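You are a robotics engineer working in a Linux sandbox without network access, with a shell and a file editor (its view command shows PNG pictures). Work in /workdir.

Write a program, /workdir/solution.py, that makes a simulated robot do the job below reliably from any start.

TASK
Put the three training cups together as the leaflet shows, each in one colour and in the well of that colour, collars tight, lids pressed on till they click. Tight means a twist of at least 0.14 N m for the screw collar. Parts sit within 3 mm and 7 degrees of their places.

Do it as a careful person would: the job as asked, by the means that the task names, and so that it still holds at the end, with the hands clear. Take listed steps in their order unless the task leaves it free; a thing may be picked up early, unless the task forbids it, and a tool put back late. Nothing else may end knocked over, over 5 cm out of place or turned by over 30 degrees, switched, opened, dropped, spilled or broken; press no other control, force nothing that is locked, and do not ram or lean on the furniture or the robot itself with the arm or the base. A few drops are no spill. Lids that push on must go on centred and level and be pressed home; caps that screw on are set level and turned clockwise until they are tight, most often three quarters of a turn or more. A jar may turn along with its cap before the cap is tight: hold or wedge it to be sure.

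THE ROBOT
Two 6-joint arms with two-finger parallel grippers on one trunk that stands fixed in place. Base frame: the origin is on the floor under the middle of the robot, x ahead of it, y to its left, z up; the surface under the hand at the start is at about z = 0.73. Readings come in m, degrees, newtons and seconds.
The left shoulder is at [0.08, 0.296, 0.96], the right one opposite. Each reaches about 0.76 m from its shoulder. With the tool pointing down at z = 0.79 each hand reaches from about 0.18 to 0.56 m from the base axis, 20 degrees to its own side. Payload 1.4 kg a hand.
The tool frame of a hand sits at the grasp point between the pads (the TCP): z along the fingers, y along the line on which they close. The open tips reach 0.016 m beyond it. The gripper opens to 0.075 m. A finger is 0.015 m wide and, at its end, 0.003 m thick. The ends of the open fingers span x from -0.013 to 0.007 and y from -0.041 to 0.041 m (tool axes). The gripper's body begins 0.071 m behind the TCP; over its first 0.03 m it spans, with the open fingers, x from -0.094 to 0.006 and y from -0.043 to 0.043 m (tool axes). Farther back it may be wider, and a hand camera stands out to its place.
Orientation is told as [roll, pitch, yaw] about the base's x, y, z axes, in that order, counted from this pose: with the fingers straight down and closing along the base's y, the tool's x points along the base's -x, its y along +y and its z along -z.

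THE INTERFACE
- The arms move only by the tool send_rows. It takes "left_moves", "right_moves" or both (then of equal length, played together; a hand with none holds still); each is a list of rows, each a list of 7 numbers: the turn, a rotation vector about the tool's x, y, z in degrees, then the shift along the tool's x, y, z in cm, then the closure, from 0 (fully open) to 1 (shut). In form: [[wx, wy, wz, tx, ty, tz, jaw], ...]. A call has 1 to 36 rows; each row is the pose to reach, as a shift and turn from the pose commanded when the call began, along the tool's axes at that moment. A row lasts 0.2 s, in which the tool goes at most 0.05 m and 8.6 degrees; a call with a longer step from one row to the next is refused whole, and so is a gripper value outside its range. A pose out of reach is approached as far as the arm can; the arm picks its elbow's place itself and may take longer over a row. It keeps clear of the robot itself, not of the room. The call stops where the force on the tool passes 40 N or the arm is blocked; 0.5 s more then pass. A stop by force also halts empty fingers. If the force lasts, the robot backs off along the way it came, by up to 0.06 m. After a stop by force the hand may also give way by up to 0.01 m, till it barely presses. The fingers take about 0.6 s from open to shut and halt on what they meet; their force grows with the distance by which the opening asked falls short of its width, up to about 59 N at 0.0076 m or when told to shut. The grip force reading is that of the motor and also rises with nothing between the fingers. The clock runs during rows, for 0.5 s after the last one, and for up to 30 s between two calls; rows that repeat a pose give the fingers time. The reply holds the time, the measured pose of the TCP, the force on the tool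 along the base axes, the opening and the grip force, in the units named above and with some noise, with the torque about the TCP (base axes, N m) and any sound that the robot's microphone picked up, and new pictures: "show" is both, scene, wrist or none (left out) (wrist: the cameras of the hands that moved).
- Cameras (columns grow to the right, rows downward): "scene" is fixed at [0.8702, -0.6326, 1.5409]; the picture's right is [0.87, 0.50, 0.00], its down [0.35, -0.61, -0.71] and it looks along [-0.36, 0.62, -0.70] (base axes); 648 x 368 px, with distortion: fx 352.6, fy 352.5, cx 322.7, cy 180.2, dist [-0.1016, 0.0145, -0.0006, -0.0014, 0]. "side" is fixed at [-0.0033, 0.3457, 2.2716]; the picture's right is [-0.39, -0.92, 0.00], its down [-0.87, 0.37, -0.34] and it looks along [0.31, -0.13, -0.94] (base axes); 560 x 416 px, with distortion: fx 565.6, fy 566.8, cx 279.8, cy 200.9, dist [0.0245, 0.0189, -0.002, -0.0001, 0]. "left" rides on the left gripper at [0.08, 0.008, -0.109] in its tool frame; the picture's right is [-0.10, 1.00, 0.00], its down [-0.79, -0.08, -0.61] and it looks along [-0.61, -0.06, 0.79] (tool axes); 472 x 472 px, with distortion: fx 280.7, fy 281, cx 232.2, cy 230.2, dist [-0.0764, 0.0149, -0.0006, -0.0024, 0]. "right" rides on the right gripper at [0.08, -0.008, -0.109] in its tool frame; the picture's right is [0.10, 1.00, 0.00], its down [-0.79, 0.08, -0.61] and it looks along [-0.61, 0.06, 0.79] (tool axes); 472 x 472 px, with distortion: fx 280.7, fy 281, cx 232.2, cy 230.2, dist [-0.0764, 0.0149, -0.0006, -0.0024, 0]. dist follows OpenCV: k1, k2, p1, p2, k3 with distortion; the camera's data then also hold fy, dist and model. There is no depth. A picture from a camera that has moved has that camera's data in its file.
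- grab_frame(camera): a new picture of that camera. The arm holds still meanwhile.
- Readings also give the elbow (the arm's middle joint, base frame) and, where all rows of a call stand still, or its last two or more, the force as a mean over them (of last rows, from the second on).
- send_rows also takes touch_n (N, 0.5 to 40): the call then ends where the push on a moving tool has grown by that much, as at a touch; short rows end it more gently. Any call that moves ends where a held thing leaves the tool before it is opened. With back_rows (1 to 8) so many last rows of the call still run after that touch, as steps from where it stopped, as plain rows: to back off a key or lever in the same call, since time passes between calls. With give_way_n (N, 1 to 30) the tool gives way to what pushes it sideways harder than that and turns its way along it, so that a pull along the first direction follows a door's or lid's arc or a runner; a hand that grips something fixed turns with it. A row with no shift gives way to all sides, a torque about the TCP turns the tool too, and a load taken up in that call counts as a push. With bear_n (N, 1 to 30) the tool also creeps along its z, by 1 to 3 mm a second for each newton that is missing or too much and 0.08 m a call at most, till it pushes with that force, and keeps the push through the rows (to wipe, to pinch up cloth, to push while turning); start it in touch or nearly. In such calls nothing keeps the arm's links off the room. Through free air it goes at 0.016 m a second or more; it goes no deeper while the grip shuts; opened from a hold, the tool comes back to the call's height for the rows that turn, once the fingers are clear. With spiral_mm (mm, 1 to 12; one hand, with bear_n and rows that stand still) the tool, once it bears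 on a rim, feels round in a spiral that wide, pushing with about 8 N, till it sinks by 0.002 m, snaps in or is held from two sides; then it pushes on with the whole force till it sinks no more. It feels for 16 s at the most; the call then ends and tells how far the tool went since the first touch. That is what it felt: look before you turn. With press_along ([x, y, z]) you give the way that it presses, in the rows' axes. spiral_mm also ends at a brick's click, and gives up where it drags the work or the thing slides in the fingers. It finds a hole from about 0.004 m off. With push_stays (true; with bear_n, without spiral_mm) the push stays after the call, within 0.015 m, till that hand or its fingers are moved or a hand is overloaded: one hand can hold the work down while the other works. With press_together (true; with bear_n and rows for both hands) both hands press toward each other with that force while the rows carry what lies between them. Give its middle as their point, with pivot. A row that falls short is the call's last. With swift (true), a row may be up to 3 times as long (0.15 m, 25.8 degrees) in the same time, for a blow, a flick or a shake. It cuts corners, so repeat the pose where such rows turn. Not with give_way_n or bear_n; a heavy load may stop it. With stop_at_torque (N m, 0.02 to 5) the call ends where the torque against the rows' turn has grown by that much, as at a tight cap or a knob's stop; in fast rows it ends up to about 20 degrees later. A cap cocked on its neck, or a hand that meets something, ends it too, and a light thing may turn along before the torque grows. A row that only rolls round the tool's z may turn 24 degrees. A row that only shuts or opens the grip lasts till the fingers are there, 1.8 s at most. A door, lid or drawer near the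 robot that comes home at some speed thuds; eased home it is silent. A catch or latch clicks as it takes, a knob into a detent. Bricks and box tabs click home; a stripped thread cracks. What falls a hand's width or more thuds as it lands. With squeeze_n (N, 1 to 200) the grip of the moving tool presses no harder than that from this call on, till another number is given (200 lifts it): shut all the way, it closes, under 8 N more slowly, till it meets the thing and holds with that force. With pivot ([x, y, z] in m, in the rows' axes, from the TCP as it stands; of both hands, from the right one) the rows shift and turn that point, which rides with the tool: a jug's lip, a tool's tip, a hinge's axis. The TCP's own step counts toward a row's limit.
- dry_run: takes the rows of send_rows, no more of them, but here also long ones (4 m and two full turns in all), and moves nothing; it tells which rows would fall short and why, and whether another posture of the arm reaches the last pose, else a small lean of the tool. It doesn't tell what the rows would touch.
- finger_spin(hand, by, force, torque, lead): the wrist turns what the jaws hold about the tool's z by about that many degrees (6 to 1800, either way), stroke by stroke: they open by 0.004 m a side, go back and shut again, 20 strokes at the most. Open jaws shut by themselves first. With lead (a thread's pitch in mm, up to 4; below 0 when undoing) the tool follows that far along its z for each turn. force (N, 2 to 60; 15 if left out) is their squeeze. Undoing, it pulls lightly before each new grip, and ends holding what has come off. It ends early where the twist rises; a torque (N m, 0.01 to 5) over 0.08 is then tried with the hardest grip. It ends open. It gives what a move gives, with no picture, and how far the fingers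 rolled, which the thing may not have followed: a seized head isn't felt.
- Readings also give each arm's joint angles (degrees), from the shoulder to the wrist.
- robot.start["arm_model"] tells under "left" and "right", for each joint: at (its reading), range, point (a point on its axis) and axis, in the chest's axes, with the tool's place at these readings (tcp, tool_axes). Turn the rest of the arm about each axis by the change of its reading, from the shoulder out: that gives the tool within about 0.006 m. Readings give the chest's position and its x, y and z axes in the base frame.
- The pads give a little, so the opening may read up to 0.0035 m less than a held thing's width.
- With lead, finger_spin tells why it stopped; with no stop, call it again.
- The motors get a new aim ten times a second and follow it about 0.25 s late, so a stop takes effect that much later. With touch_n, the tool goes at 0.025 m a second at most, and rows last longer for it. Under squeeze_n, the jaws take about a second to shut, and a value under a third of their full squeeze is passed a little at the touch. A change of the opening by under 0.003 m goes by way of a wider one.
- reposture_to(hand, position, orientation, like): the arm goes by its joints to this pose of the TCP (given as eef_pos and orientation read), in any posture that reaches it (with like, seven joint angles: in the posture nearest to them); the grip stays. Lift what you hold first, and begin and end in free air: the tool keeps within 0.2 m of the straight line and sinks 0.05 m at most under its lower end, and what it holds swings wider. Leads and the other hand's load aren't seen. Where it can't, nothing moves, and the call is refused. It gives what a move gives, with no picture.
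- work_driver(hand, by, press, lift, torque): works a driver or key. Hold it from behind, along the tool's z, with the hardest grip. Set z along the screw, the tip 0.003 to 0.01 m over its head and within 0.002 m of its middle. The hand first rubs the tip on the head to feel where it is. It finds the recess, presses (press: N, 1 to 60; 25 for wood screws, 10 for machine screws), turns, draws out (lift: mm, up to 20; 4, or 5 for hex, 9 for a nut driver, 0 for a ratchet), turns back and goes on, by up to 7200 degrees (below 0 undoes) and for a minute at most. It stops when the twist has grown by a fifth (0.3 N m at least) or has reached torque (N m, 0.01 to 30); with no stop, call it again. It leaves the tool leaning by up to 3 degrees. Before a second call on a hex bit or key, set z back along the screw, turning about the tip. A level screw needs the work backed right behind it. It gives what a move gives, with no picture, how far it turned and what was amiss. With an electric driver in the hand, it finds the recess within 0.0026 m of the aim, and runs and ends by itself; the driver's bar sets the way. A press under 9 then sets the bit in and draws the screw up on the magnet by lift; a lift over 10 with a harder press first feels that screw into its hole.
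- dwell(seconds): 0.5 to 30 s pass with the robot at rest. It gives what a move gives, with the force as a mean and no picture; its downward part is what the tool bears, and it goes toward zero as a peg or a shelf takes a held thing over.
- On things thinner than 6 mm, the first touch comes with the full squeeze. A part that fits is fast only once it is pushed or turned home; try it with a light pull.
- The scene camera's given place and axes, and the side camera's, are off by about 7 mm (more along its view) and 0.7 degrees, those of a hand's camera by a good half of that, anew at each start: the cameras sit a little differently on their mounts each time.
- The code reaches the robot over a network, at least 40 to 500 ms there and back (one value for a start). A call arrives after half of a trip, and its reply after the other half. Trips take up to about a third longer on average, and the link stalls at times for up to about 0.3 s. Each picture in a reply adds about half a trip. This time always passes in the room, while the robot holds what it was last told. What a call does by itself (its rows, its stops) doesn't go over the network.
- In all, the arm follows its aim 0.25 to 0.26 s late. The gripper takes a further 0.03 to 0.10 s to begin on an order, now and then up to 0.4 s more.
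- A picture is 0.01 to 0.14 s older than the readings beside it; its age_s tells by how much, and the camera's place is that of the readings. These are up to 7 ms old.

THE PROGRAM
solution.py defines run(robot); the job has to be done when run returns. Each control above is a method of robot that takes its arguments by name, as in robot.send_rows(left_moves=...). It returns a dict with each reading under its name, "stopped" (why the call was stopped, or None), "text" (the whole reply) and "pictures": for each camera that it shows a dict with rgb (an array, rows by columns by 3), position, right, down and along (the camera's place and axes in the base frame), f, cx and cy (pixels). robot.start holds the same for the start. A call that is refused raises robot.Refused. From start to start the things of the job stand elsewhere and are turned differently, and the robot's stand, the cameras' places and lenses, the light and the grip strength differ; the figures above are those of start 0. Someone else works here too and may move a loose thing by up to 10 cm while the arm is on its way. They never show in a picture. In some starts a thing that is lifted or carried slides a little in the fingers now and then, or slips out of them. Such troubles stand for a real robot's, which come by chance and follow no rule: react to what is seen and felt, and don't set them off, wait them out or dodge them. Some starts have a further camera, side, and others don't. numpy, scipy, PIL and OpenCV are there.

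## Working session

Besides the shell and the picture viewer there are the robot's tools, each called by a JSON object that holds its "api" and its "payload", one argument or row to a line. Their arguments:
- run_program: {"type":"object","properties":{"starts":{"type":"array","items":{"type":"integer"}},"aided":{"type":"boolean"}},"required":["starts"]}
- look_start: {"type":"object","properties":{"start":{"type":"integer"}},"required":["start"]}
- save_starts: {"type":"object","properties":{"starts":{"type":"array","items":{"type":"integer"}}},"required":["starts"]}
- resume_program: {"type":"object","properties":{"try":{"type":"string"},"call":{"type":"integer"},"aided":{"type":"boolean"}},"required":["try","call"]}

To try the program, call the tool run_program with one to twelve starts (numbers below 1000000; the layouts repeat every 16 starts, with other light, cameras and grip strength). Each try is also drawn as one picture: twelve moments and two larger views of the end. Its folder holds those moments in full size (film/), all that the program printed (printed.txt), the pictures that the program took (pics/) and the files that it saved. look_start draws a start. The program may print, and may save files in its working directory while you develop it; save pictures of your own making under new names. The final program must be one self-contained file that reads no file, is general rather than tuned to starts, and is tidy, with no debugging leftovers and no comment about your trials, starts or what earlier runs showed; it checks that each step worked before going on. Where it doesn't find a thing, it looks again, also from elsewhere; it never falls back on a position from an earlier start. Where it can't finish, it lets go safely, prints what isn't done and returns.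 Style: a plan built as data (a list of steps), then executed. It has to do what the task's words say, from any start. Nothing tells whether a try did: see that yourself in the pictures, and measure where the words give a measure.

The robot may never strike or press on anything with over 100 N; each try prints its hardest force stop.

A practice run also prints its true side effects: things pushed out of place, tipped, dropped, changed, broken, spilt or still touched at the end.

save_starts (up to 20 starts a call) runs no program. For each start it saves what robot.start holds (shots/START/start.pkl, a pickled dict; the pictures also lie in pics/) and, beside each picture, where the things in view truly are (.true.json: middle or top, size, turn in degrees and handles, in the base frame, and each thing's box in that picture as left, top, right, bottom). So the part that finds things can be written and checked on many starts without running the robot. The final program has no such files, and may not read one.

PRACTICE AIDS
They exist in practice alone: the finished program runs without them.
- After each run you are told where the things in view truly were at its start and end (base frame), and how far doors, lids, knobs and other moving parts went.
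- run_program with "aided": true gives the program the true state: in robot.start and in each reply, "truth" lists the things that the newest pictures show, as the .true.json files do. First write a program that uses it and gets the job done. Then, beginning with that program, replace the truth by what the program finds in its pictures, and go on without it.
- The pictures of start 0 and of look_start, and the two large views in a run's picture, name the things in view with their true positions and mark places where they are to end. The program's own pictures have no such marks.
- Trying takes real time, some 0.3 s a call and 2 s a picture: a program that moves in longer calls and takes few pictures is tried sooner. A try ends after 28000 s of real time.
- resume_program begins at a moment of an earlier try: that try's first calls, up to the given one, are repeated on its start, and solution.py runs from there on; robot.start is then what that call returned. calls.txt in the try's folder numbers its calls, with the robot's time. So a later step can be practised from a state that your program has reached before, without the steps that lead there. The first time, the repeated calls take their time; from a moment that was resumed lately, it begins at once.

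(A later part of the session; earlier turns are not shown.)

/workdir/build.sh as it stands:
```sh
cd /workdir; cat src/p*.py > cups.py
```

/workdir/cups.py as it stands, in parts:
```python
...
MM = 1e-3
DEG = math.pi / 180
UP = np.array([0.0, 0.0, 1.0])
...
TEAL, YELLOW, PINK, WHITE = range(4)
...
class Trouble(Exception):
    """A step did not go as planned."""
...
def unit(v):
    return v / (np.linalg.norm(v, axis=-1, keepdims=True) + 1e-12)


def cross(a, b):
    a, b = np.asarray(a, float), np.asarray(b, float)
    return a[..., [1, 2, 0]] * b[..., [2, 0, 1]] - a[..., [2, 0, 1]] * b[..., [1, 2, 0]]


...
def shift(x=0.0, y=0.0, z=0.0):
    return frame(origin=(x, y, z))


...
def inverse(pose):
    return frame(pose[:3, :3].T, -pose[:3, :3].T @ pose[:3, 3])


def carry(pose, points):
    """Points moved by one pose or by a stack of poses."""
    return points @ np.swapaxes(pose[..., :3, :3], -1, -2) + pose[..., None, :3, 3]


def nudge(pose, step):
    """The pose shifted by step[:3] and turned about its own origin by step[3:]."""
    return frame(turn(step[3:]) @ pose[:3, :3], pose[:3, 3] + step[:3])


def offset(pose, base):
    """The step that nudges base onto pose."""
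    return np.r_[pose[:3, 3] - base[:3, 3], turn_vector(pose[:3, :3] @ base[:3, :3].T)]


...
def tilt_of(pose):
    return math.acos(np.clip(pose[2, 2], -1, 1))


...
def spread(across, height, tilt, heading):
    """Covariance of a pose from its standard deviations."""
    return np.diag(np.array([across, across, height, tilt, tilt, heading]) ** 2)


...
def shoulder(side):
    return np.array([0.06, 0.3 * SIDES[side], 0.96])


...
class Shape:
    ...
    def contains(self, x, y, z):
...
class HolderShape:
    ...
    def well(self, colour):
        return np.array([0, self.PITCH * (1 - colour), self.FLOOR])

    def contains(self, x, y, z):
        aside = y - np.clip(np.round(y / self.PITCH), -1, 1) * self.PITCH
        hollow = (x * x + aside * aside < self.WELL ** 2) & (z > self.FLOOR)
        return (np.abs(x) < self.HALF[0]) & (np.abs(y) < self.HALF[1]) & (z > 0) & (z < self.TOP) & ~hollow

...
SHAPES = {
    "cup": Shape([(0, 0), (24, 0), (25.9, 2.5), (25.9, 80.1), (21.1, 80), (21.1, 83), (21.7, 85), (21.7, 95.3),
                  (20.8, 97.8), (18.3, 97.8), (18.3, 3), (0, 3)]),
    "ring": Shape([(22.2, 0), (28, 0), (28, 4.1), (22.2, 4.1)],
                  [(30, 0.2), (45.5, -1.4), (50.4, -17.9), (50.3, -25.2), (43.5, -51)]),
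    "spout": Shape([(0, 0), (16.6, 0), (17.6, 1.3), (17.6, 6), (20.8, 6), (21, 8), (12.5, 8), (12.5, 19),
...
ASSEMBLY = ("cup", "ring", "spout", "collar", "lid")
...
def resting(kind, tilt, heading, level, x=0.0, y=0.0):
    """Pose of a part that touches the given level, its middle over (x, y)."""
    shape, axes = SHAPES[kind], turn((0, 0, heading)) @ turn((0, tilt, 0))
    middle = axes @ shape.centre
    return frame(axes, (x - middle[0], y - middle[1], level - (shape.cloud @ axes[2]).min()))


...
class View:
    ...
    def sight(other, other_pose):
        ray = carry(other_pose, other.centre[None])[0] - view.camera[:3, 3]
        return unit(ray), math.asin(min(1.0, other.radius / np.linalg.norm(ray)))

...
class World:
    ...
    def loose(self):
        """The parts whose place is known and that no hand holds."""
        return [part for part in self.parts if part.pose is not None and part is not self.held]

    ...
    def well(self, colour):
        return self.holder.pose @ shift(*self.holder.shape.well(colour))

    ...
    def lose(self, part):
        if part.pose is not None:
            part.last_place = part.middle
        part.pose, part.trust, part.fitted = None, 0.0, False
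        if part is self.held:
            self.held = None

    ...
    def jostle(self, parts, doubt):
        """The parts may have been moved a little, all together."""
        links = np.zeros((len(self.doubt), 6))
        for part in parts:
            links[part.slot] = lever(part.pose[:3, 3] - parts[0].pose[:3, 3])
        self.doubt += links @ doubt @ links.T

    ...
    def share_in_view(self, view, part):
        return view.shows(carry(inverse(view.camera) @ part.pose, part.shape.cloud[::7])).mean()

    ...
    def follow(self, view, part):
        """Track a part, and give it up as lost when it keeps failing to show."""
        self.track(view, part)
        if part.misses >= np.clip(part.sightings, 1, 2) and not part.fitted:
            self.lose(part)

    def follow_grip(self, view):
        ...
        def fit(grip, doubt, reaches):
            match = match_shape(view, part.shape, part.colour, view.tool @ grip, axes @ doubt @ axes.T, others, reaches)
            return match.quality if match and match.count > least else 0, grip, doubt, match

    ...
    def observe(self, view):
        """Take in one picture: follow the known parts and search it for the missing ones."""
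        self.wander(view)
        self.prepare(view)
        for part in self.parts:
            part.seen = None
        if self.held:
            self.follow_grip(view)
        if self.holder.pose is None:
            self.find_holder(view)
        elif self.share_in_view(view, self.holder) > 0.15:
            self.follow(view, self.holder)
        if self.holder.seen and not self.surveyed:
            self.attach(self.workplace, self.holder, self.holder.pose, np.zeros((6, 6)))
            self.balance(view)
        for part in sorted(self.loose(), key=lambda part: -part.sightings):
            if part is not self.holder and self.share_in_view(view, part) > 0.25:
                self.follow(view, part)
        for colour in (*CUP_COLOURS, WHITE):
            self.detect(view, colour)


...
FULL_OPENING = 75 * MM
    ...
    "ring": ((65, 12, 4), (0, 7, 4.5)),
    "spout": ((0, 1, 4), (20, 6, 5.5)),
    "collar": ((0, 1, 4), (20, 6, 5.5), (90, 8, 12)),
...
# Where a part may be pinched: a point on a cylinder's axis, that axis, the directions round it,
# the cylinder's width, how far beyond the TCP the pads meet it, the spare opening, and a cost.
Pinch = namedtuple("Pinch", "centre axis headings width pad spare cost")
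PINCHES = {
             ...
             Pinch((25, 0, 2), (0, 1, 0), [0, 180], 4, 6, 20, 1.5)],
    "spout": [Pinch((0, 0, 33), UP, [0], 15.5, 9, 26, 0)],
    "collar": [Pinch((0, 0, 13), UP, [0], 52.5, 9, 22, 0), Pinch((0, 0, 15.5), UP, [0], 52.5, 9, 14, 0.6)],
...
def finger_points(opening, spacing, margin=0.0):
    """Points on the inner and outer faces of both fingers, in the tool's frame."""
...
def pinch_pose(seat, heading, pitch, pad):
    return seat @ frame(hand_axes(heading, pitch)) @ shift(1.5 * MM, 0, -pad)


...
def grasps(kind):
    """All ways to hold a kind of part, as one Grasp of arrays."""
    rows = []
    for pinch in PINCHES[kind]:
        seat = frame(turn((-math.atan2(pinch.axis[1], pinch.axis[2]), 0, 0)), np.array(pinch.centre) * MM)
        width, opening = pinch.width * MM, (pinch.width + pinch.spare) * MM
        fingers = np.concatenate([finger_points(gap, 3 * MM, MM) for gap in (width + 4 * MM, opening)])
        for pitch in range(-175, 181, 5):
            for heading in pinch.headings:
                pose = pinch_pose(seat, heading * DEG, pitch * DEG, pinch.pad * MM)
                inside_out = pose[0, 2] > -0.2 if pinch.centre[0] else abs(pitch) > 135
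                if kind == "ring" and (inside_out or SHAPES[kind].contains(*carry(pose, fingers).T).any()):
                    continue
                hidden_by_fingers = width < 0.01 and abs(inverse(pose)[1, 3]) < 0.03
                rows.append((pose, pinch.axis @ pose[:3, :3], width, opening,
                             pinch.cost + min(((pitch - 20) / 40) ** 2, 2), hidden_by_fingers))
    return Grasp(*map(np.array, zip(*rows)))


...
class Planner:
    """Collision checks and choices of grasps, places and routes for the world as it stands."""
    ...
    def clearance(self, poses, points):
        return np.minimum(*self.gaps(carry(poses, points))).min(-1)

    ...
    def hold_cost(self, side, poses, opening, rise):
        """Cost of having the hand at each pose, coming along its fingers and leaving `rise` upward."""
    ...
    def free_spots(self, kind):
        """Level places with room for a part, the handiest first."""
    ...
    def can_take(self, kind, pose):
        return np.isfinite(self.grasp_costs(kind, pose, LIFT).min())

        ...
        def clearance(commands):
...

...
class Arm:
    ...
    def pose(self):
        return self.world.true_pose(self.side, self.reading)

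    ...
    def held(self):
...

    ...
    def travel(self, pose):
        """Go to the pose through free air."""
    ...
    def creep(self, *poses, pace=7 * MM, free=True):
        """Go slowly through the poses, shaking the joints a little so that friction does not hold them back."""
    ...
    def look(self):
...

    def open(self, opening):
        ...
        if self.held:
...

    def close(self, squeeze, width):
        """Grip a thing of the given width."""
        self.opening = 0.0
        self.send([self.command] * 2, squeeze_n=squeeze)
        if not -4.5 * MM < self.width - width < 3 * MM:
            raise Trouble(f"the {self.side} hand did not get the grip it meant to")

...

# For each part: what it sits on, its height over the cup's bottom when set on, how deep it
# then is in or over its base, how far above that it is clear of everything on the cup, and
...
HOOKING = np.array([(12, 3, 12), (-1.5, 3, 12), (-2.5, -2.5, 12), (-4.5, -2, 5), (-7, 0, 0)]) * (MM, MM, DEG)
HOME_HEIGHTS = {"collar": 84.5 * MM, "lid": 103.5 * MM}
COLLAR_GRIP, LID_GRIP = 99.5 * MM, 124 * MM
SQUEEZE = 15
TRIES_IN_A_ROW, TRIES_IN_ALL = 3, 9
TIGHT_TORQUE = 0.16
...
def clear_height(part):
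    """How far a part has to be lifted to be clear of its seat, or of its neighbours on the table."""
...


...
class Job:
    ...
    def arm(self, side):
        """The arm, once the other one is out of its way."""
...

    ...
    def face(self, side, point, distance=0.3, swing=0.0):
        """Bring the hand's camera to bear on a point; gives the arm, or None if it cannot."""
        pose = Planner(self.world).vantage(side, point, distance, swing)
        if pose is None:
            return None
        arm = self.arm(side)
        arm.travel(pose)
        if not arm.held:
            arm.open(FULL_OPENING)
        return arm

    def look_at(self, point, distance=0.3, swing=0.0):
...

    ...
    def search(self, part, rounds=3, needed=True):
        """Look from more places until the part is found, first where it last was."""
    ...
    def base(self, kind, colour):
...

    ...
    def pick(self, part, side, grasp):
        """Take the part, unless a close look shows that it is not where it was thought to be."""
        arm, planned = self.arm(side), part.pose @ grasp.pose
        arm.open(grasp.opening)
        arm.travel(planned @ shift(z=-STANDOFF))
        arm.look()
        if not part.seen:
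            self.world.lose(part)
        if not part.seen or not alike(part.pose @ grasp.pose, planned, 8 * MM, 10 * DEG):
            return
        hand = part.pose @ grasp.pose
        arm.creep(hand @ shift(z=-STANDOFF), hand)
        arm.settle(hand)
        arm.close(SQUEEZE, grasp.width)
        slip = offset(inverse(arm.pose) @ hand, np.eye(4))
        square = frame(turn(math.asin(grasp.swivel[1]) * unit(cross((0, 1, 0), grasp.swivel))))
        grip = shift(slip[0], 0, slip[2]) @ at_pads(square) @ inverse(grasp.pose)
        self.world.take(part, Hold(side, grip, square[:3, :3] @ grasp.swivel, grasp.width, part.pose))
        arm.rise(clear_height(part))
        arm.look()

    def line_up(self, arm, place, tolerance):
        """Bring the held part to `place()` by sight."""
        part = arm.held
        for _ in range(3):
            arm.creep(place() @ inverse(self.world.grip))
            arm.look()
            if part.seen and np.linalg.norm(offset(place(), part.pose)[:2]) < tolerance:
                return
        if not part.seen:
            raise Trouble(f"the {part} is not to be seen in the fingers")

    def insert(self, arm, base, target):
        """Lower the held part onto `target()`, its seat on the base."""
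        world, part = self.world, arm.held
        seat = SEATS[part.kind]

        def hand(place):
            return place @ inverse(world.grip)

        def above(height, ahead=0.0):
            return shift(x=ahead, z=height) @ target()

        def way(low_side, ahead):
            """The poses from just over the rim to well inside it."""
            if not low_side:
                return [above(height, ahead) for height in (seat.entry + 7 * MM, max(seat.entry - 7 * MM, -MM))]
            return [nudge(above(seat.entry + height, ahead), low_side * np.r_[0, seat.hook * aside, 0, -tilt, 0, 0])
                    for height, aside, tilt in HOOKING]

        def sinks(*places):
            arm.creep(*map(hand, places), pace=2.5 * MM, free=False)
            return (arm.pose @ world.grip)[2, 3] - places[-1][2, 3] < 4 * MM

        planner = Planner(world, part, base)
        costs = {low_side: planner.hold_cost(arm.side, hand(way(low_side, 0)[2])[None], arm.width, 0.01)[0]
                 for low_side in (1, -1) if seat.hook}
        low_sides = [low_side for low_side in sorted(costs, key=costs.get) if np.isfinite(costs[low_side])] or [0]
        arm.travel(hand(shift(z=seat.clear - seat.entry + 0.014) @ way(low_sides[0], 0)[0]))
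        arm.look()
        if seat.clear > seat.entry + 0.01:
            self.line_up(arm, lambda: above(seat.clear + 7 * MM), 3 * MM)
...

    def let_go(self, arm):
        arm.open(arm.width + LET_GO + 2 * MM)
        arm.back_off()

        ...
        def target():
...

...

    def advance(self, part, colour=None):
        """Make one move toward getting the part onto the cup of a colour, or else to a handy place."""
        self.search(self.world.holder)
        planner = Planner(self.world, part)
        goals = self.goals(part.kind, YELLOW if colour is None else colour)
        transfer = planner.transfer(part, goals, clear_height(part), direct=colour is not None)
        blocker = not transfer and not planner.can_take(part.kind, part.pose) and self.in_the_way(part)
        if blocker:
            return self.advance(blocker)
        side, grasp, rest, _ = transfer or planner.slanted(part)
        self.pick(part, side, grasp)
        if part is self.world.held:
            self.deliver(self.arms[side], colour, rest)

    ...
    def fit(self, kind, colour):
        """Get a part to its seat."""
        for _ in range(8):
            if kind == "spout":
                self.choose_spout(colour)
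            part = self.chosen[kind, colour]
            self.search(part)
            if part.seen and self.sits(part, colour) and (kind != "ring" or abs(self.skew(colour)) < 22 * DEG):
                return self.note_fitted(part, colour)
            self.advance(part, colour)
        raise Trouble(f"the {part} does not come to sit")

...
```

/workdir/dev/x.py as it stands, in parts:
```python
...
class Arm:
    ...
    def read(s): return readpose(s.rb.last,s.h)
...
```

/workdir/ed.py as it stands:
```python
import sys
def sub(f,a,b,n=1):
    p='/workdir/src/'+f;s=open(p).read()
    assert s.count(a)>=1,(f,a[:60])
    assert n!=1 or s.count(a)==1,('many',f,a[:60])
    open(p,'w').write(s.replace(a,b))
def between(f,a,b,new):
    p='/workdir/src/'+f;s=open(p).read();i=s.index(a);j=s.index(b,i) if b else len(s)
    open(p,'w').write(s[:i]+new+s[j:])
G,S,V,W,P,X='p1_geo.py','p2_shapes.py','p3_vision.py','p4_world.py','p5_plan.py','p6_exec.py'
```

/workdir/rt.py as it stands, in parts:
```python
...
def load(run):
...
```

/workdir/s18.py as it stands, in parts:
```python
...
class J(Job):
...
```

```bash
cd /workdir; cat > e2.py <<'E'
from ed import *
# hooking
between(X,'# For each part: what it sits on','HOME_HEIGHTS =','''# A close fit is begun tipped, with the low side hooked on the rim first. Each row of such
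# a way holds the height over the rim, the shift toward the low side, and the tilt.
INTO_WELL = ((12, -3, 12), (-1.5, -3, 12), (-2.5, 2.5, 12), (-4.5, 2, 5), (-7, 0, 0))
OVER_NECK = ((12, 3, 12), (-1.5, 3, 12), (-2.5, -2.5, 12), (-4.5, -2, 5), (-7, 0, 0))
INTO_NECK = ((12, -2, 12), (0, -2, 12), (-2, 3, 12), (-4, 5, 6), (-7, 4, 0), (-7, 0, 0))
LEVEL = ((7, 0, 0), (0, 0, 0), (-7, 0, 0))

# For each part: what it sits on, its height over the cup's bottom when set on, how deep it
# then is in or over its base, how far above that it is clear of everything on the cup, its
# way in, and how hard it is held.
Seat = namedtuple("Seat", "base height entry clear way squeeze")
SEATS = {
    "cup": Seat("holder", 0.0, 19.6 * MM, 20 * MM, INTO_WELL, 15),
    "ring": Seat("cup", 80 * MM, 18 * MM, 18 * MM, OVER_NECK, 15),
    "spout": Seat("cup", 91.8 * MM, 6 * MM, 7 * MM, INTO_NECK, 30),
    "collar": Seat("cup", 91 * MM, 7 * MM, 39 * MM, LEVEL, 15),
    "lid": Seat("collar", 109.5 * MM, 2 * MM, 21 * MM, LEVEL, 15),
}
''')
sub(X,'SQUEEZE = 15\n','')
sub(X,'arm.close(SQUEEZE, grasp.width)','arm.close(SEATS[part.kind].squeeze, grasp.width)')
between(X,'    def line_up(','    def let_go(','''    def line_up(self, arm, place, tolerance):
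        """Bring the held part to `place()` by sight."""
        part = arm.held
        for _ in range(3):
            arm.creep(place() @ inverse(self.world.grip))
            arm.look()
            miss = np.linalg.norm(offset(place(), part.pose)[:2])
            if part.seen and miss < tolerance:
                return
        if not part.seen or miss > tolerance + 4 * MM:
            raise Trouble(f"the {part} cannot be lined up with its seat")

    def insert(self, arm, base, target):
        """Lower the held part onto `target()`, its seat on the base."""
        world, part = self.world, arm.held
        seat = SEATS[part.kind]

        def hand(place):
            return place @ inverse(world.grip)

        def above(height, ahead=0.0):
            return shift(x=ahead, z=height) @ target()

        def way(low_side, ahead=0.0):
            """The poses from just over the rim to well inside it."""
            return [nudge(above(max(seat.entry + height * MM, -MM), ahead),
                          np.r_[aside * MM * low_side, tilt * DEG * cross(UP, low_side)])
                    for height, aside, tilt in (seat.way if low_side.any() else LEVEL)]

        def sinks(*places):
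            arm.creep(*map(hand, places), pace=2.5 * MM, free=False)
            return (arm.pose @ world.grip)[2, 3] - places[-1][2, 3] < 4 * MM

        def is_seated():
            arm.look()
            gap = offset(part.pose, target())
            return np.linalg.norm(gap[:2]) < 7 * MM and gap[2] < max(seat.entry / 2, 4.5 * MM)

        low_sides = self.low_sides(arm, base, lambda low_side: hand(way(low_side)[2]))
        arm.travel(hand(shift(z=seat.clear - seat.entry + 0.014) @ way(low_sides[0])[0]))
        arm.look()
        if seat.clear > seat.entry + 0.01:
            self.line_up(arm, lambda: above(seat.clear + 7 * MM), 3 * MM)
        for ahead, low_side in zip((0, -2 * MM, 2 * MM, -3.5 * MM), low_sides * 4):
            self.line_up(arm, lambda: way(low_side, ahead)[0], 1.8 * MM)
            if sinks(*way(low_side, ahead)[1:]) and (seat.entry < 0.01 or sinks(above(-MM))) and is_seated():
                return
            arm.creep(hand(above(seat.entry + 9 * MM)))
            world.jostle([base], spread(0.7 * MM, 0, 0, 0))
        raise Trouble(f"the {part} would not go on")

    def low_sides(self, arm, base, hand):
        """The sides that the held part can be tipped to, the best first, given the `hand` pose for each.

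        A stretched arm gives way outward when it presses down, so a shallow fit is hooked on the near side.
        """
        way, planner = SEATS[arm.held.kind].way, Planner(self.world, arm.held, base)
        near = unit((shoulder(arm.side) - base.middle) * (1, 1, 0))
        options = [(np.array([0, sign, 0]), 3) for sign in (1, -1)] * (way is not LEVEL) + [(near, 0)] * (way is INTO_NECK)
        costs = [cost + planner.hold_cost(arm.side, hand(side)[None], arm.width, 0.01)[0] for side, cost in options]
        return [options[i][0] for i in np.argsort(costs) if np.isfinite(costs[i])] or [np.zeros(3)]

''')
# opening only in free air
sub(X,'''    def close(self, squeeze, width):''','''    def make_ready(self, opening):
        """Set the opening of the empty fingers, first lifting them clear of anything that they would sweep."""
        sweep = np.concatenate([finger_points(gap, 6 * MM) for gap in np.linspace(self.width, opening, 8)])
        lifted = np.array([shift(z=height) @ self.pose for height in np.arange(0, 0.09, 0.02)])
        first = np.argmax(np.minimum(Planner(self.world).clearance(lifted, sweep), 0.012))
        if first and opening != self.opening:
            self.travel(lifted[first])
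        self.open(opening)

    def close(self, squeeze, width):''')
sub(X,'''        arm.open(grasp.opening)
        arm.travel(planned''','''        arm.make_ready(grasp.opening)
        arm.travel(planned''')
sub(X,'''        arm.open(FULL_OPENING)
        arm.travel(hand(0)''','''        arm.make_ready(FULL_OPENING)
        arm.travel(hand(0)''')
# re-look
sub(X,'''    def advance(self, part, colour=None):
        """Make one move toward getting the part onto the cup of a colour, or else to a handy place."""
        self.search(self.world.holder)
        planner = Planner(self.world, part)
        goals = self.goals(part.kind, YELLOW if colour is None else colour)
        transfer = planner.transfer(part, goals, clear_height(part), direct=colour is not None)
        blocker''','''    def study(self, part):
        """Look at the part from close by and from both sides."""
        self.world.jostle([part], spread(4 * MM, 2 * MM, 2 * DEG, 5 * DEG))
        for swing in (25 * DEG, -25 * DEG):
            self.search(part)
            self.look_at(part.middle, 0.21, swing)
        self.search(part)

    def advance(self, part, colour=None):
        """Make one move toward getting the part onto the cup of a colour, or else to a handy place."""
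        def plan():
            self.search(self.world.holder)
            goals = self.goals(part.kind, YELLOW if colour is None else colour)
            return Planner(self.world, part).transfer(part, goals, clear_height(part), direct=colour is not None)

        transfer = plan() or self.study(part) or plan()
        planner = Planner(self.world, part)
        blocker''')
# lost cups
sub(W,'''        if part.misses >= np.clip(part.sightings, 1, 2) and not part.fitted:
            self.lose(part)
''','''        if not part.fitted:
            if part.misses >= np.clip(part.sightings, 1, 2):
                self.lose(part)
        elif part.kind == "cup" and part.misses >= 4:
            stack = [other for other in self.loose()
                     if other.fitted and np.linalg.norm((other.pose - part.pose)[:2, 3]) < 0.02]
            for other in stack * all(other.kind != "collar" for other in stack):
                self.lose(other)
''')
sub(W,'''            if part is not self.holder and self.share_in_view(view, part) > 0.25:''','''            if part is not self.holder and part.pose is not None and self.share_in_view(view, part) > 0.25:''')
sub(X,'''        """Get a part to its seat."""
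        for _ in range(8):
''','''        """Get a part to its seat, and before it any part below that has come out of its own."""
        for _ in range(8):
            for lower in ASSEMBLY[:ASSEMBLY.index(kind)]:
                if not self.chosen[lower, colour].fitted:
                    self.fit(lower, colour)
''')
# spout pinch
sub(P,'''    "spout": [Pinch((0, 0, 33), UP, [0], 15.5, 9, 26, 0)],''','''    "spout": [Pinch((0, 0, 33), UP, [0], 15.5, 9, 26, 0), Pinch((0, 0, 18), UP, [0], 25, 9, 18, 6)],''')
sub(P,'''                if kind == "ring" and (inside_out or SHAPES[kind].contains(*carry(pose, fingers).T).any()):
                    continue''','''                if kind == "ring" and inside_out or SHAPES[kind].contains(*carry(pose, fingers).T).any():
                    continue''')
E
export OMP_NUM_THREADS=1; python3 -c "
import cups as C
for k in C.ASSEMBLY: print(k,len(C.grasps(k).cost))"; python3 e2.py; sh build.sh; python3 -c "
import cups as C,numpy as np
for k in C.ASSEMBLY: print(k,len(C.grasps(k).cost))
g=C.grasps('spout');print(np.round(np.degrees(np.arctan2(g.pose[:,0,2],-g.pose[:,2,2])))[g.width>.02])"; cat s19.py; cat s18.py
```

```text
cup 72
ring 1713
spout 72
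collar 144
lid 144
cup 72
ring 1713
spout 39
collar 144
lid 144
[-55. -50. -25. -20. -15. -10.  -5.   0.   5.  10.  80.  85.  90.  95.]
# lying rings at free spots: cost of direct way / via rests, in a world with cups in wells
import sys
sys.argv=[sys.argv[0]]+sys.argv[1:]
src=open('s18.py').read().split("if len(sys.argv)>2")[0];exec(src)
for s in sys.argv[1].split(','):
    f=sorted(glob.glob(f'runs/024_start{s}/w/step05_*.pk'))[-1]
    w=pickle.load(open(f,'rb'))[2];j=J(w);print('==',s)
    for q in w.parts: q.rest_tilts=[]
    for c in (0,2):
      p=w.parts[4+c];old=p.pose;spots=Planner(w,p).free_spots('ring')
      for spot in spots[:2]:
        for h in range(0,360,60):
            p.pose=resting('ring',65*DEG,(h+10)*DEG,spot[2],*spot[:2]);p.rest_tilts=[0];out=[]
            for n in range(4):
                t0=time.time();tr=Planner(w,p).transfer(p,j.goals('ring',c),clear_height(p))
                if tr is None: out.append('NONE');break
                side,g,place,cost=tr
                out.append('%s b%.0f w%.0f c%.1f%s %s'%(side[0],math.acos(-g.pose[2,2])/DEG,g.width*1000,cost,'B'*int(g.blind),'goal' if place is None else 't%.0f'%(tilt_of(place)/DEG)))
                if place is None: break
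                p.pose=place;p.rest_tilts.append(round(tilt_of(place)/DEG))
            print(c,np.round(spot[:2],2),h,' | '.join(out),flush=True)
      p.pose=old
import sys,os,glob,pickle,time
os.environ['OMP_NUM_THREADS']=os.environ['OPENBLAS_NUM_THREADS']='1'
sys.path.insert(0,'/workdir')
import cups as C
from cups import *
def desc(side,M):
    q,d=joints(side,M);return f'{side[0]} q{np.round(q[3:]/DEG).astype(int)} d{d:.3f} lean{math.acos(-M[2,2])/DEG:.0f}'
class J(Job):
    def __init__(s,w): s.world=w
if len(sys.argv)>2: exec(sys.argv[2])
for s in sys.argv[1].split(','):
    f=sorted(glob.glob(f'runs/02[1-4]_start{s}/w/step01_*.pk'))[-1]
    w=pickle.load(open(f,'rb'))[2];j=J(w);w.__dict__.setdefault('workplace',Part('board',None,16,w.holder.pose));print('==',s,f);N=0;tot=0
    def move(p,c,direct=True,depth=0):
        global N,tot
        t0=time.time();pl=Planner(w,p);tr=pl.transfer(p,j.goals(p.kind,c),clear_height(p),direct);sl=''
        if tr is None:
            ct=pl.can_take(p.kind,p.pose);b=not ct and j.in_the_way(p)
            if b and depth<2: print('   blocker',b,'for',p);move(b,1,False,depth+1);return False
            sl='SLANT ct%d'%ct
            try: tr=pl.slanted(p)
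            except Trouble as e: print('  FAIL',sl,e,np.round(p.pose[:3,3],3),round(tilt_of(p.pose)/DEG));return True
        side,g,place,cost=tr;N+=1
        if sl:
            sp=pl.free_spots(p.kind);place=None
            for spot in sp:
                lies=[(tilt,12,0 if usual else 6) for tilt,_,_,usual in LIES[p.kind]]
                w.held=p;w.hold=Hold(side,None,None,None,None);w.grip=inverse(g.pose)
                place=pl.placing(pl.rests(p.kind,spot)+pl.rests(p.kind,spot,lies,12),g.width+LET_GO,LIFT);w.held=None
                if place is not None: break
            if place is None: print('  FAIL no put aside',p);return True
        done=place is None
        if cost>7 or not done or sl: print('  ',sl,p,np.round(p.pose[:3,3],2),'t%.0f'%(tilt_of(p.pose)/DEG),desc(side,p.pose@g.pose),'b%.0f'%(math.acos(-g.pose[2,2])/DEG),'w%.0f'%(g.width*1000),'c%.1f'%cost,'blind'*int(g.blind),'goal' if done else (np.round(place[:2,3],2),'t%.0f'%(tilt_of(place)/DEG)),'%.0fs'%(time.time()-t0),flush=True)
        if not done: p.pose=place if p.kind in('ring','cup') else shift(*place[:2,3],w.ground(place[:3,3]))
        return done
    for p in w.parts[4:]:
        for _ in range(3):
            if p.pose is not None and j.shut_in(p): print('   early',end='');move(p,1,False)
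    for p in w.parts[1:]:
        if p.pose is None: continue
        c=(p.index-1)%3
        for n in range(6):
            if move(p,c): break
        else: print('  FAIL loop',p)
        p.pose=j.goals(p.kind,c)[0][0];p.fitted=True
    print('   moves',N,end=' ')
    for c in range(3):
        co=w.parts[10+c];o=Planner(w,co,*w.parts[13:]).stroke(w.well(c)@shift(z=.0995),120);print('  stroke',o[0],np.round(np.array(o[1:])/DEG),end='')
    print(flush=True)
```

```bash
cd /workdir; export OMP_NUM_THREADS=1; python3 -c "
import cups as C,numpy as np
g=C.grasps('spout');print(np.round(np.degrees(np.arctan2(g.pose[:,0,2],-g.pose[:,2,2])))[g.width<.02]);print(C.FINGER)
for b in range(-90,131,10):
  p=C.pinch_pose(C.shift(z=.033),0,b*C.DEG,.009);f=C.carry(p,C.finger_points(.0155,.002));p2=C.pinch_pose(C.shift(z=.019),0,b*C.DEG,.011);f2=C.carry(p2,C.finger_points(.025,.002))
  print(b,C.SHAPES['spout'].contains(*f.T).sum(),'%.1f'%(f[:,2].min()*1000),C.SHAPES['spout'].contains(*C.carry(p2,C.finger_points(.027,.002)).T).sum(),'%.1f'%(f2[:,2].min()*1000))
"; grep -h "plan t spout" runs/026_*/out.txt | grep -o " b[0-9]* w" | sort | uniq -c
```

```text
[-70. -65. -60. -55. -50. -25. -20. -15. -10.  -5.   0.   5.  10.  15.
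  20.  25.  70.  75.  80.  85.  90.  95. 100. 105. 110.]
[[ 0.006   0.0237 -0.05  ]
 [ 0.0058  0.0076 -0.0107]
 [ 0.0062  0.0025  0.016 ]
 [ 0.0055  0.      0.016 ]
 [-0.0065  0.      0.016 ]
 [-0.0357  0.     -0.025 ]
 [-0.07    0.     -0.05  ]]
-90 46 -35.5 30 -49.5
-80 32 -24.2 14 -37.9
-70 20 -11.2 4 -24.5
-60 20 3.2 0 -9.8
-50 18 18.5 0 5.7
-40 18 24.4 0 12.0
-30 18 24.4 0 12.2
-20 18 24.7 0 12.6
-10 14 25.2 0 13.2
0 12 26.0 0 14.0
10 14 24.8 0 12.8
20 20 23.9 0 11.7
30 20 23.2 0 10.9
40 22 22.8 0 10.3
50 22 22.8 0 10.0
60 22 23.0 0 10.0
70 18 23.6 0 10.2
80 22 24.4 0 10.7
90 18 25.5 0 11.5
100 22 14.5 0 0.2
110 20 4.1 10 -10.6
120 32 -5.5 24 -20.5
130 44 -13.9 46 -29.2
      1  b15 w
     13  b20 w
      6  b25 w
      5  b30 w
      3  b35 w
      4  b40 w
      1  b45 w
      2  b50 w
      2  b55 w
      1  b65 w
```

```bash
cd /workdir; export OMP_NUM_THREADS=1; python3 - <<'E'
from ed import *
sub(P,'''        fingers = np.concatenate([finger_points(gap, 3 * MM, MM) for gap in (width + 4 * MM, opening)])''','''        nearly_shut = width + (4 if kind == "ring" else 9) * MM
        fingers = np.concatenate([finger_points(gap, 3 * MM, MM) for gap in (nearly_shut, opening)])''')
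sub(P,'Pinch((0, 0, 18), UP, [0], 25, 9, 18, 6)','Pinch((0, 0, 19.5), UP, [0], 25, 11, 18, 6)')
E
sh build.sh; cat > s26.py <<'E'
# lying spouts
import sys
src=open('s18.py').read().split("if len(sys.argv)>2")[0];exec(src)
g=C.grasps('spout');b=np.round(np.degrees(np.arctan2(g.pose[:,0,2],-g.pose[:,2,2])));print(b[g.width<.02],b[g.width>.02])
for s in sys.argv[1].split(','):
    f=sorted(glob.glob(f'runs/024_start{s}/w/step08_*.pk'))[-1]
    w=pickle.load(open(f,'rb'))[2];j=J(w);print('==',s)
    for q in w.parts: q.rest_tilts=[]
    for c in (1,):
      p=w.parts[7+c];old=p.pose;spots=Planner(w,p).free_spots('spout')
      for spot in [spots[0],w.well(1)[:3,3]*(1,1,0)+(.08,.05,.741)]:
        for h in range(0,360,45):
            p.pose=resting('spout',115*DEG,(h+10)*DEG,spot[2],*spot[:2]);p.rest_tilts=[];out=[]
            for n in range(4):
                t0=time.time();tr=Planner(w,p).transfer(p,j.goals('spout',c),clear_height(p))
                if tr is None: out.append('NONE ct%d'%Planner(w,p).can_take('spout',p.pose));break
                side,g,place,cost=tr
                out.append('%s b%.0f w%.0f c%.1f%s %s'%(side[0],math.acos(-g.pose[2,2])/DEG,g.width*1000,cost,'B'*int(g.blind),'goal' if place is None else 't%.0f'%(tilt_of(place)/DEG)))
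                if place is None: break
                p.pose=place;p.rest_tilts.append(round(tilt_of(place)/DEG))
            print(c,np.round(spot[:2],2),h,' | '.join(out),flush=True)
      p.pose=old
E
ls runs | grep 024 | head -3; python3 s26.py 0
```

```text
024_start1
024_start10
024_start11
[-90. -85. -80. -75. -70. -65. -60. -55. -50. -45. -40. -35. -30. -25.
 -20. -15. -10.  -5.   0.   5.  10.  15.  20.  25.  30.  35.  40.  45.
  50.  55.  60.  65.  70.  75.  80.  85.  90.  95. 100. 105. 110. 115.
 120. 125.] [-70. -65. -60. -55. -50. -45. -40. -35. -30. -25. -20. -15. -10.  -5.
   0.   5.  10.  15.  20.  25.  30.  35.  40.  45.  50.  55.  60.  65.
  70.  75.  80.  85.  90.  95. 100.]Traceback (most recent call last):
  File "/workdir/s26.py", line 6, in <module>
    f=sorted(glob.glob(f'runs/024_start{s}/w/step08_*.pk'))[-1]
      ~~~~~~~~~~~~~~~~~~~~~~~~~~~~~~~~~~~~~~~~~~~~~~~~~~~~~^^^^
IndexError: list index out of range
```

```bash
cd /workdir; export OMP_NUM_THREADS=1; python3 s26.py 1,10 | tail -n +7
```

```text
== 1
1 [ 0.33 -0.  ] 0 NONE ct0
1 [ 0.33 -0.  ] 45 NONE ct0
1 [ 0.33 -0.  ] 90 l b65 w25 c13.7 goal
1 [ 0.33 -0.  ] 135 NONE ct1
1 [ 0.33 -0.  ] 180 NONE ct1
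1 [ 0.33 -0.  ] 225 r b70 w25 c14.3 goal
1 [ 0.33 -0.  ] 270 NONE ct1
1 [ 0.33 -0.  ] 315 NONE ct1
1 [0.54 0.04] 0 NONE ct0
1 [0.54 0.04] 45 NONE ct0
1 [0.54 0.04] 90 NONE ct0
1 [0.54 0.04] 135 NONE ct0
1 [0.54 0.04] 180 NONE ct0
1 [0.54 0.04] 225 NONE ct0
1 [0.54 0.04] 270 NONE ct0
1 [0.54 0.04] 315 NONE ct0
== 10
1 [0.35 0.09] 0 NONE ct0
1 [0.35 0.09] 45 NONE ct1
1 [0.35 0.09] 90 NONE ct1
1 [0.35 0.09] 135 NONE ct1
1 [0.35 0.09] 180 NONE ct1
1 [0.35 0.09] 225 NONE ct1
1 [0.35 0.09] 270 NONE ct1
1 [0.35 0.09] 315 NONE ct0
1 [0.59 0.19] 0 NONE ct0
1 [0.59 0.19] 45 NONE ct0
1 [0.59 0.19] 90 NONE ct0
1 [0.59 0.19] 135 NONE ct0
1 [0.59 0.19] 180 NONE ct0
1 [0.59 0.19] 225 NONE ct0
1 [0.59 0.19] 270 NONE ct0
1 [0.59 0.19] 315 NONE ct0
```

```bash
cd /workdir; grep -H "slipped" runs/02*/out.txt runs/01*/out.txt | cut -c1-170; grep -l -i "thud" runs/02*/out.txt; python3 - <<'E'
import re,glob,numpy as np
for f in sorted(glob.glob('runs/02[46]*/out.txt')):
    m=0;n=0;ev=[]
    prev=None
    for l in open(f):
        g=re.search(r'\| (\w+ ?\w*) \[.*grip \[(.*?)\]',l)
        if 'closed' in l: prev=np.zeros(3)
        if g and prev is not None:
            v=np.array(list(map(float,g.group(2).split())))
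            if np.linalg.norm(v-prev)>5: ev.append((l.split()[0],g.group(1),round(np.linalg.norm(v-prev))))
            prev=v
    print(f.split('/')[1],ev)
E
```

```text
runs/023_start6/out.txt:438 1105s PRINT set the lid on the teal cup: the teal lid slipped out of the fingers
runs/023_start9/out.txt:207 506s PRINT set the collar on the teal cup: the teal collar slipped out of the fingers
runs/026_start47/out.txt:79 208s PRINT stand the pink cup in its well: the pink cup slipped out of the fingers
runs/026_start47/out.txt:114 302s PRINT put the ring on the teal cup: the teal ring slipped out of the fingers
024_start1 []
024_start10 []
024_start11 []
024_start12 []
024_start13 [('267', 'spout', 8)]
024_start14 [('33', 'teal ring', 11), ('35', 'teal ring', 7), ('248', 'spout', 5)]
024_start15 []
024_start2 []
024_start4 []
024_start5 [('489', 'teal lid', 9)]
024_start7 [('46', 'teal cup', 15)]
024_start8 [('337', 'spout', 7)]
026_start32 []
026_start35 [('203', 'spout', 6)]
026_start36 [('423', 'pink collar', 11)]
026_start38 []
026_start39 []
026_start40 []
026_start41 [('158', 'spout', 7)]
026_start42 [('126', 'teal ring', 5)]
026_start44 []
026_start45 []
026_start46 []
026_start47 []
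```

```bash
cd /workdir; export OMP_NUM_THREADS=1; python3 - <<'E'
from ed import *
sub(P,'''    "spout": ((0, 1, 4), (20, 6, 5.5)),''','''    "spout": ((0, 1, 4), (20, 6, 5.5), (40, 12, 12)),''')
E
sh build.sh; sed -i 's/p.pose=place;p.rest/p.pose=shift(*place[:2,3],w.ground(place[:3,3]));p.rest/; s/(.08,.05,.741)/(-.09,-.05,.730)/' s26.py;  python3 s26.py 1,10 | tail -n +7
```

```text
== 1
1 [ 0.33 -0.  ] 0 NONE ct0
1 [ 0.33 -0.  ] 45 NONE ct0
1 [ 0.33 -0.  ] 90 l b65 w25 c13.7 goal
1 [ 0.33 -0.  ] 135 r b90 w25 c21.0 t40 | l b25 w16 c0.0 goal
1 [ 0.33 -0.  ] 180 l b95 w25 c22.3 t40 | r b20 w16 c0.0 goal
1 [ 0.33 -0.  ] 225 r b70 w25 c14.3 goal
1 [ 0.33 -0.  ] 270 l b95 w25 c21.8 t40 | r b20 w16 c0.0 goal
1 [ 0.33 -0.  ] 315 r b95 w25 c23.1 t40 | l b25 w16 c0.0 goal
1 [ 0.37 -0.06] 0 NONE ct0
1 [ 0.37 -0.06] 45 NONE ct0
1 [ 0.37 -0.06] 90 r b90 w25 c21.6 t40 | l b25 w16 c0.0 goal
1 [ 0.37 -0.06] 135 l b65 w25 c13.3 goal
1 [ 0.37 -0.06] 180 r b65 w25 c13.1 goal
1 [ 0.37 -0.06] 225 r b65 w25 c12.9 goal
1 [ 0.37 -0.06] 270 NONE ct0
1 [ 0.37 -0.06] 315 NONE ct0
== 10
1 [0.35 0.09] 0 NONE ct0
1 [0.35 0.09] 45 l b90 w25 c20.9 t40 | l b20 w16 c0.0 goal
1 [0.35 0.09] 90 l b65 w25 c21.5 t40 | l b20 w16 c0.0 goal
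1 [0.35 0.09] 135 l b65 w25 c20.9 t40 | l b20 w16 c0.0 goal
1 [0.35 0.09] 180 l b85 w25 c22.8 t40 | l b20 w16 c0.0 goal
1 [0.35 0.09] 225 r b65 w25 c20.6 t40 | l b15 w16 c0.0 goal
1 [0.35 0.09] 270 l b95 w25 c21.1 t40 | l b20 w16 c0.0 goal
1 [0.35 0.09] 315 NONE ct0
1 [0.42 0.09] 0 NONE ct0
1 [0.42 0.09] 45 NONE ct0
1 [0.42 0.09] 90 NONE ct0
1 [0.42 0.09] 135 l b65 w25 c20.8 t40 | l b20 w16 c0.0 goal
1 [0.42 0.09] 180 r b65 w25 c21.1 t40 | l b15 w16 c0.0 goal
1 [0.42 0.09] 225 r b65 w25 c20.7 t40 | l b15 w16 c0.0 goal
1 [0.42 0.09] 270 NONE ct0
1 [0.42 0.09] 315 NONE ct0
```

```bash
cd /workdir; export OMP_NUM_THREADS=1; python3 - <<'E'
from ed import *
sub(P,'''(20, 6, 5.5), (40, 12, 12)),''','''(20, 6, 5.5), (40, 12, 12), (115, 6, 12)),''')
sub(P,'''# the cylinder's width, how far beyond the TCP the pads meet it, the spare opening, and a cost.
Pinch = namedtuple("Pinch", "centre axis headings width pad spare cost")''','''# the cylinder's width, how far beyond the TCP the pads meet it, the spare opening, a cost,
# and the least angle between the fingers and the axis.
Pinch = namedtuple("Pinch", "centre axis headings width pad spare cost least_pitch", defaults=[0])''')
sub(P,'''Pinch((0, 0, 19.5), UP, [0], 25, 11, 18, 6)],''','''Pinch((0, 0, 19.5), UP, [0], 25, 11, 18, 6),
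              Pinch((0, 0, 7), UP, [0], 41.5, 8, 20, 8, 105)],''')
sub(P,'''                if kind == "ring" and inside_out or SHAPES[kind].contains(*carry(pose, fingers).T).any():
                    continue''','''                if (kind == "ring" and inside_out or abs(pitch) < pinch.least_pitch
                        or SHAPES[kind].contains(*carry(pose, fingers).T).any()):
                    continue''')
E
sh build.sh;  time python3 s26.py 1,10 | tail -n +10
```

```text
== 1
1 [ 0.33 -0.  ] 0 l b125 w42 c35.7 t115 | r b20 w16 c0.0 goal
1 [ 0.33 -0.  ] 45 l b125 w42 c35.5 t115 | l b25 w16 c0.0 goal
1 [ 0.33 -0.  ] 90 l b65 w25 c13.7 goal
1 [ 0.33 -0.  ] 135 r b90 w25 c21.0 t40 | l b25 w16 c0.0 goal
1 [ 0.33 -0.  ] 180 l b95 w25 c22.3 t40 | r b20 w16 c0.0 goal
1 [ 0.33 -0.  ] 225 r b70 w25 c14.3 goal
1 [ 0.33 -0.  ] 270 l b95 w25 c21.8 t40 | r b20 w16 c0.0 goal
1 [ 0.33 -0.  ] 315 r b95 w25 c23.1 t40 | l b25 w16 c0.0 goal
1 [ 0.37 -0.06] 0 l b145 w42 c36.6 t115 | r b20 w16 c0.0 goal
1 [ 0.37 -0.06] 45 l b115 w42 c36.1 t115 | l b25 w16 c0.0 goal
1 [ 0.37 -0.06] 90 r b90 w25 c21.6 t40 | l b25 w16 c0.0 goal
1 [ 0.37 -0.06] 135 l b65 w25 c13.3 goal
1 [ 0.37 -0.06] 180 r b65 w25 c13.1 goal
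1 [ 0.37 -0.06] 225 r b65 w25 c12.9 goal
1 [ 0.37 -0.06] 270 r b105 w42 c36.4 t115 | r b20 w16 c0.0 goal
1 [ 0.37 -0.06] 315 r b110 w42 c36.4 t115 | r b20 w16 c0.0 goal
== 10
1 [0.35 0.09] 0 r b120 w42 c43.1 t115 | l b20 w16 c0.0 goal
1 [0.35 0.09] 45 l b90 w25 c20.9 t40 | l b20 w16 c0.0 goal
1 [0.35 0.09] 90 l b65 w25 c21.5 t40 | l b20 w16 c0.0 goal
1 [0.35 0.09] 135 l b65 w25 c20.9 t40 | l b20 w16 c0.0 goal
1 [0.35 0.09] 180 l b85 w25 c22.8 t40 | l b20 w16 c0.0 goal
1 [0.35 0.09] 225 r b65 w25 c20.6 t40 | l b15 w16 c0.0 goal
1 [0.35 0.09] 270 l b95 w25 c21.1 t40 | l b20 w16 c0.0 goal
1 [0.35 0.09] 315 l b115 w42 c43.0 t115 | l b20 w16 c0.0 goal
1 [0.42 0.09] 0 r b145 w42 c43.2 t115 | l b20 w16 c0.0 goal
1 [0.42 0.09] 45 r b130 w42 c43.9 t115 | l b20 w16 c0.0 goal
1 [0.42 0.09] 90 r b120 w42 c43.9 t115 | l b20 w16 c0.0 goal
1 [0.42 0.09] 135 l b65 w25 c20.8 t40 | l b20 w16 c0.0 goal
1 [0.42 0.09] 180 r b65 w25 c21.1 t40 | l b15 w16 c0.0 goal
1 [0.42 0.09] 225 r b65 w25 c20.7 t40 | l b15 w16 c0.0 goal
1 [0.42 0.09] 270 r b105 w42 c44.2 t115 | l b20 w16 c0.0 goal
1 [0.42 0.09] 315 l b160 w42 c43.2 t115 | l b20 w16 c0.0 goal
real	9m30.431s
user	9m0.915s
sys	0m29.434s
```

```bash
cd /workdir; cat s22.py; grep -n "no way" runs/026_start47/out.txt | head -3; grep -n "NOPLAN" runs/026_start47/out.txt | head -3; grep -n "holder" runs/026_start47/out.txt | tail -1; cat src/p1_geo.py | sed -n 1,200p | grep -n "def \|^[A-Z_, ]* =" 
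```

```text
import sys
src=open('s18.py').read().split("if len(sys.argv)>2")[0];exec(src)
if len(sys.argv)>2: exec(sys.argv[2])
rng=np.random.default_rng(1);tot=bad=0
for s in sys.argv[1].split(','):
    f=sorted(glob.glob(f'runs/02[1-4]_start{s}/w/step01_*.pk'))[-1]
    w=pickle.load(open(f,'rb'))[2];w.__dict__.setdefault('workplace',Part('board',None,16,w.holder.pose))
    out=[]
    for p in w.parts[1:]:
        if p.pose is None: continue
        old=p.pose
        for a in np.arange(0,360,60)+rng.uniform(0,60):
            xy=old[:2,3]+0.055*np.array([math.cos(a*DEG),math.sin(a*DEG)])
            R=min(np.linalg.norm(xy-shoulder(h)[:2]) for h in SIDES)
            if any(np.linalg.norm(o.middle[:2]-xy)<0.06 for o in w.loose() if o is not p) or any(np.linalg.norm(g[:2,3]-xy)<0.06 for g in w.pegs()): continue
            tot+=1
            if R<0.6: continue
            g=w.ground(np.r_[xy,0])
            t=0 if p.kind!='ring' or tilt_of(old)<.4 else 65*DEG
            pl_xy=carry(inverse(w.board),np.r_[xy,0][None])[0,:2];ins=min((pl_xy-BOARD_LOW).min(),(BOARD_HIGH-pl_xy).min())
            if ins>-0.024: g=BOARD_Z
            p.pose=resting(p.kind,t,heading_of(old),g,*xy)
            pl=Planner(w,p)
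            if pl.can_take(p.kind,p.pose): continue
            try: pl.slanted(p,6000);out.append('s:%s %.3f'%(p.kind,R))
            except Trouble: bad+=1;out.append('NO:%s%s %.3f z%.0f'%(p.kind,'L'*(t>0),R,(g-.73)*1000))
        p.pose=old
    print(s,*out,flush=True)
print(bad,tot)
408:458 1252s PRINT set the collar on the pink cup: there is no way to take the pink collar from where it lies
410:460 1263s PRINT set the collar on the pink cup: there is no way to take the pink collar from where it lies
412:461 1274s PRINT set the collar on the pink cup: there is no way to take the pink collar from where it lies
402:454 1239s  NOPLAN pink collar [735.3 -299.3 739.8] t17.3 h-2 UNSEEN err[5.0 -12.2 0.7] T20 Y-142.0
407:458 1252s  NOPLAN pink collar [778.9 -347.0 730.1] t0.0 h-6 q0.78/110 err[0.9 -11.0 0.6] T0 Y-156.0
409:460 1263s  NOPLAN pink collar [778.9 -347.0 730.1] t0.0 h-6 q0.78/110 err[0.9 -11.0 0.6] T0 Y-156.0
508:541 1525s     holder [505.5 85.1 741.0] t0.1 h-1 q0.85/50
19:MM = 1e-3
20:DEG = math.pi / 180
21:UP = np.array([0.0, 0.0, 1.0])
23:TABLE_Z = 0.730
24:BOARD_Z = 0.741
25:TEAL, YELLOW, PINK, WHITE = range(4)
26:CUP_COLOURS = (TEAL, YELLOW, PINK)
27:COLOUR_NAMES = ("teal", "yellow", "pink", "white")
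36:def unit(v):
40:def cross(a, b):
45:def turn(vector):
55:def turn_vector(matrix):
64:def frame(axes=None, origin=(0, 0, 0)):
72:def shift(x=0.0, y=0.0, z=0.0):
76:def spin(angle):
80:def inverse(pose):
84:def carry(pose, points):
89:def nudge(pose, step):
94:def offset(pose, base):
99:def lever(arm):
106:def tilt_of(pose):
110:def heading_of(pose):
115:def wrapped(angle, period=2 * math.pi):
119:def spread(across, height, tilt, heading):
126:SIDES = {"left": 1, "right": -1}
127:POINTING_DOWN = np.diag([-1.0, 1.0, -1.0])
128:JOINT_RANGE = np.array([[-148, 148], [-88, 118], [2, 175], [-88, 88], [2, 178], [-118, 118]]) * DEG
129:JOINT_STIFFNESS = np.array([80, 80, 80, 10, 5, 5])
130:UPPER_ARM, FOREARM, WRIST_LINK = 0.264, np.array([0.245, 0.0, 0.06]), 0.074
131:WRIST_TO_TCP = np.array([-0.044, 0.0, -0.1663])
134:def shoulder(side):
138:def hand_axes(heading, pitch):
143:def chain(side, q):
161:def joints(side, pose):
183:def jacobian(side, pose):
189:def tool_reading(reply, side):
197:ERROR_MEAN = np.r_[np.zeros(6), np.array([0, -0.6, 0.6, 1.5, 0.3, 0]) * DEG,
200:ERROR_SIZE = np.r_[[3 * MM] * 3, [0.5 * DEG] * 3, np.array([0.5, 1, 1, 2.2, 2, 2.2]) * DEG,
```

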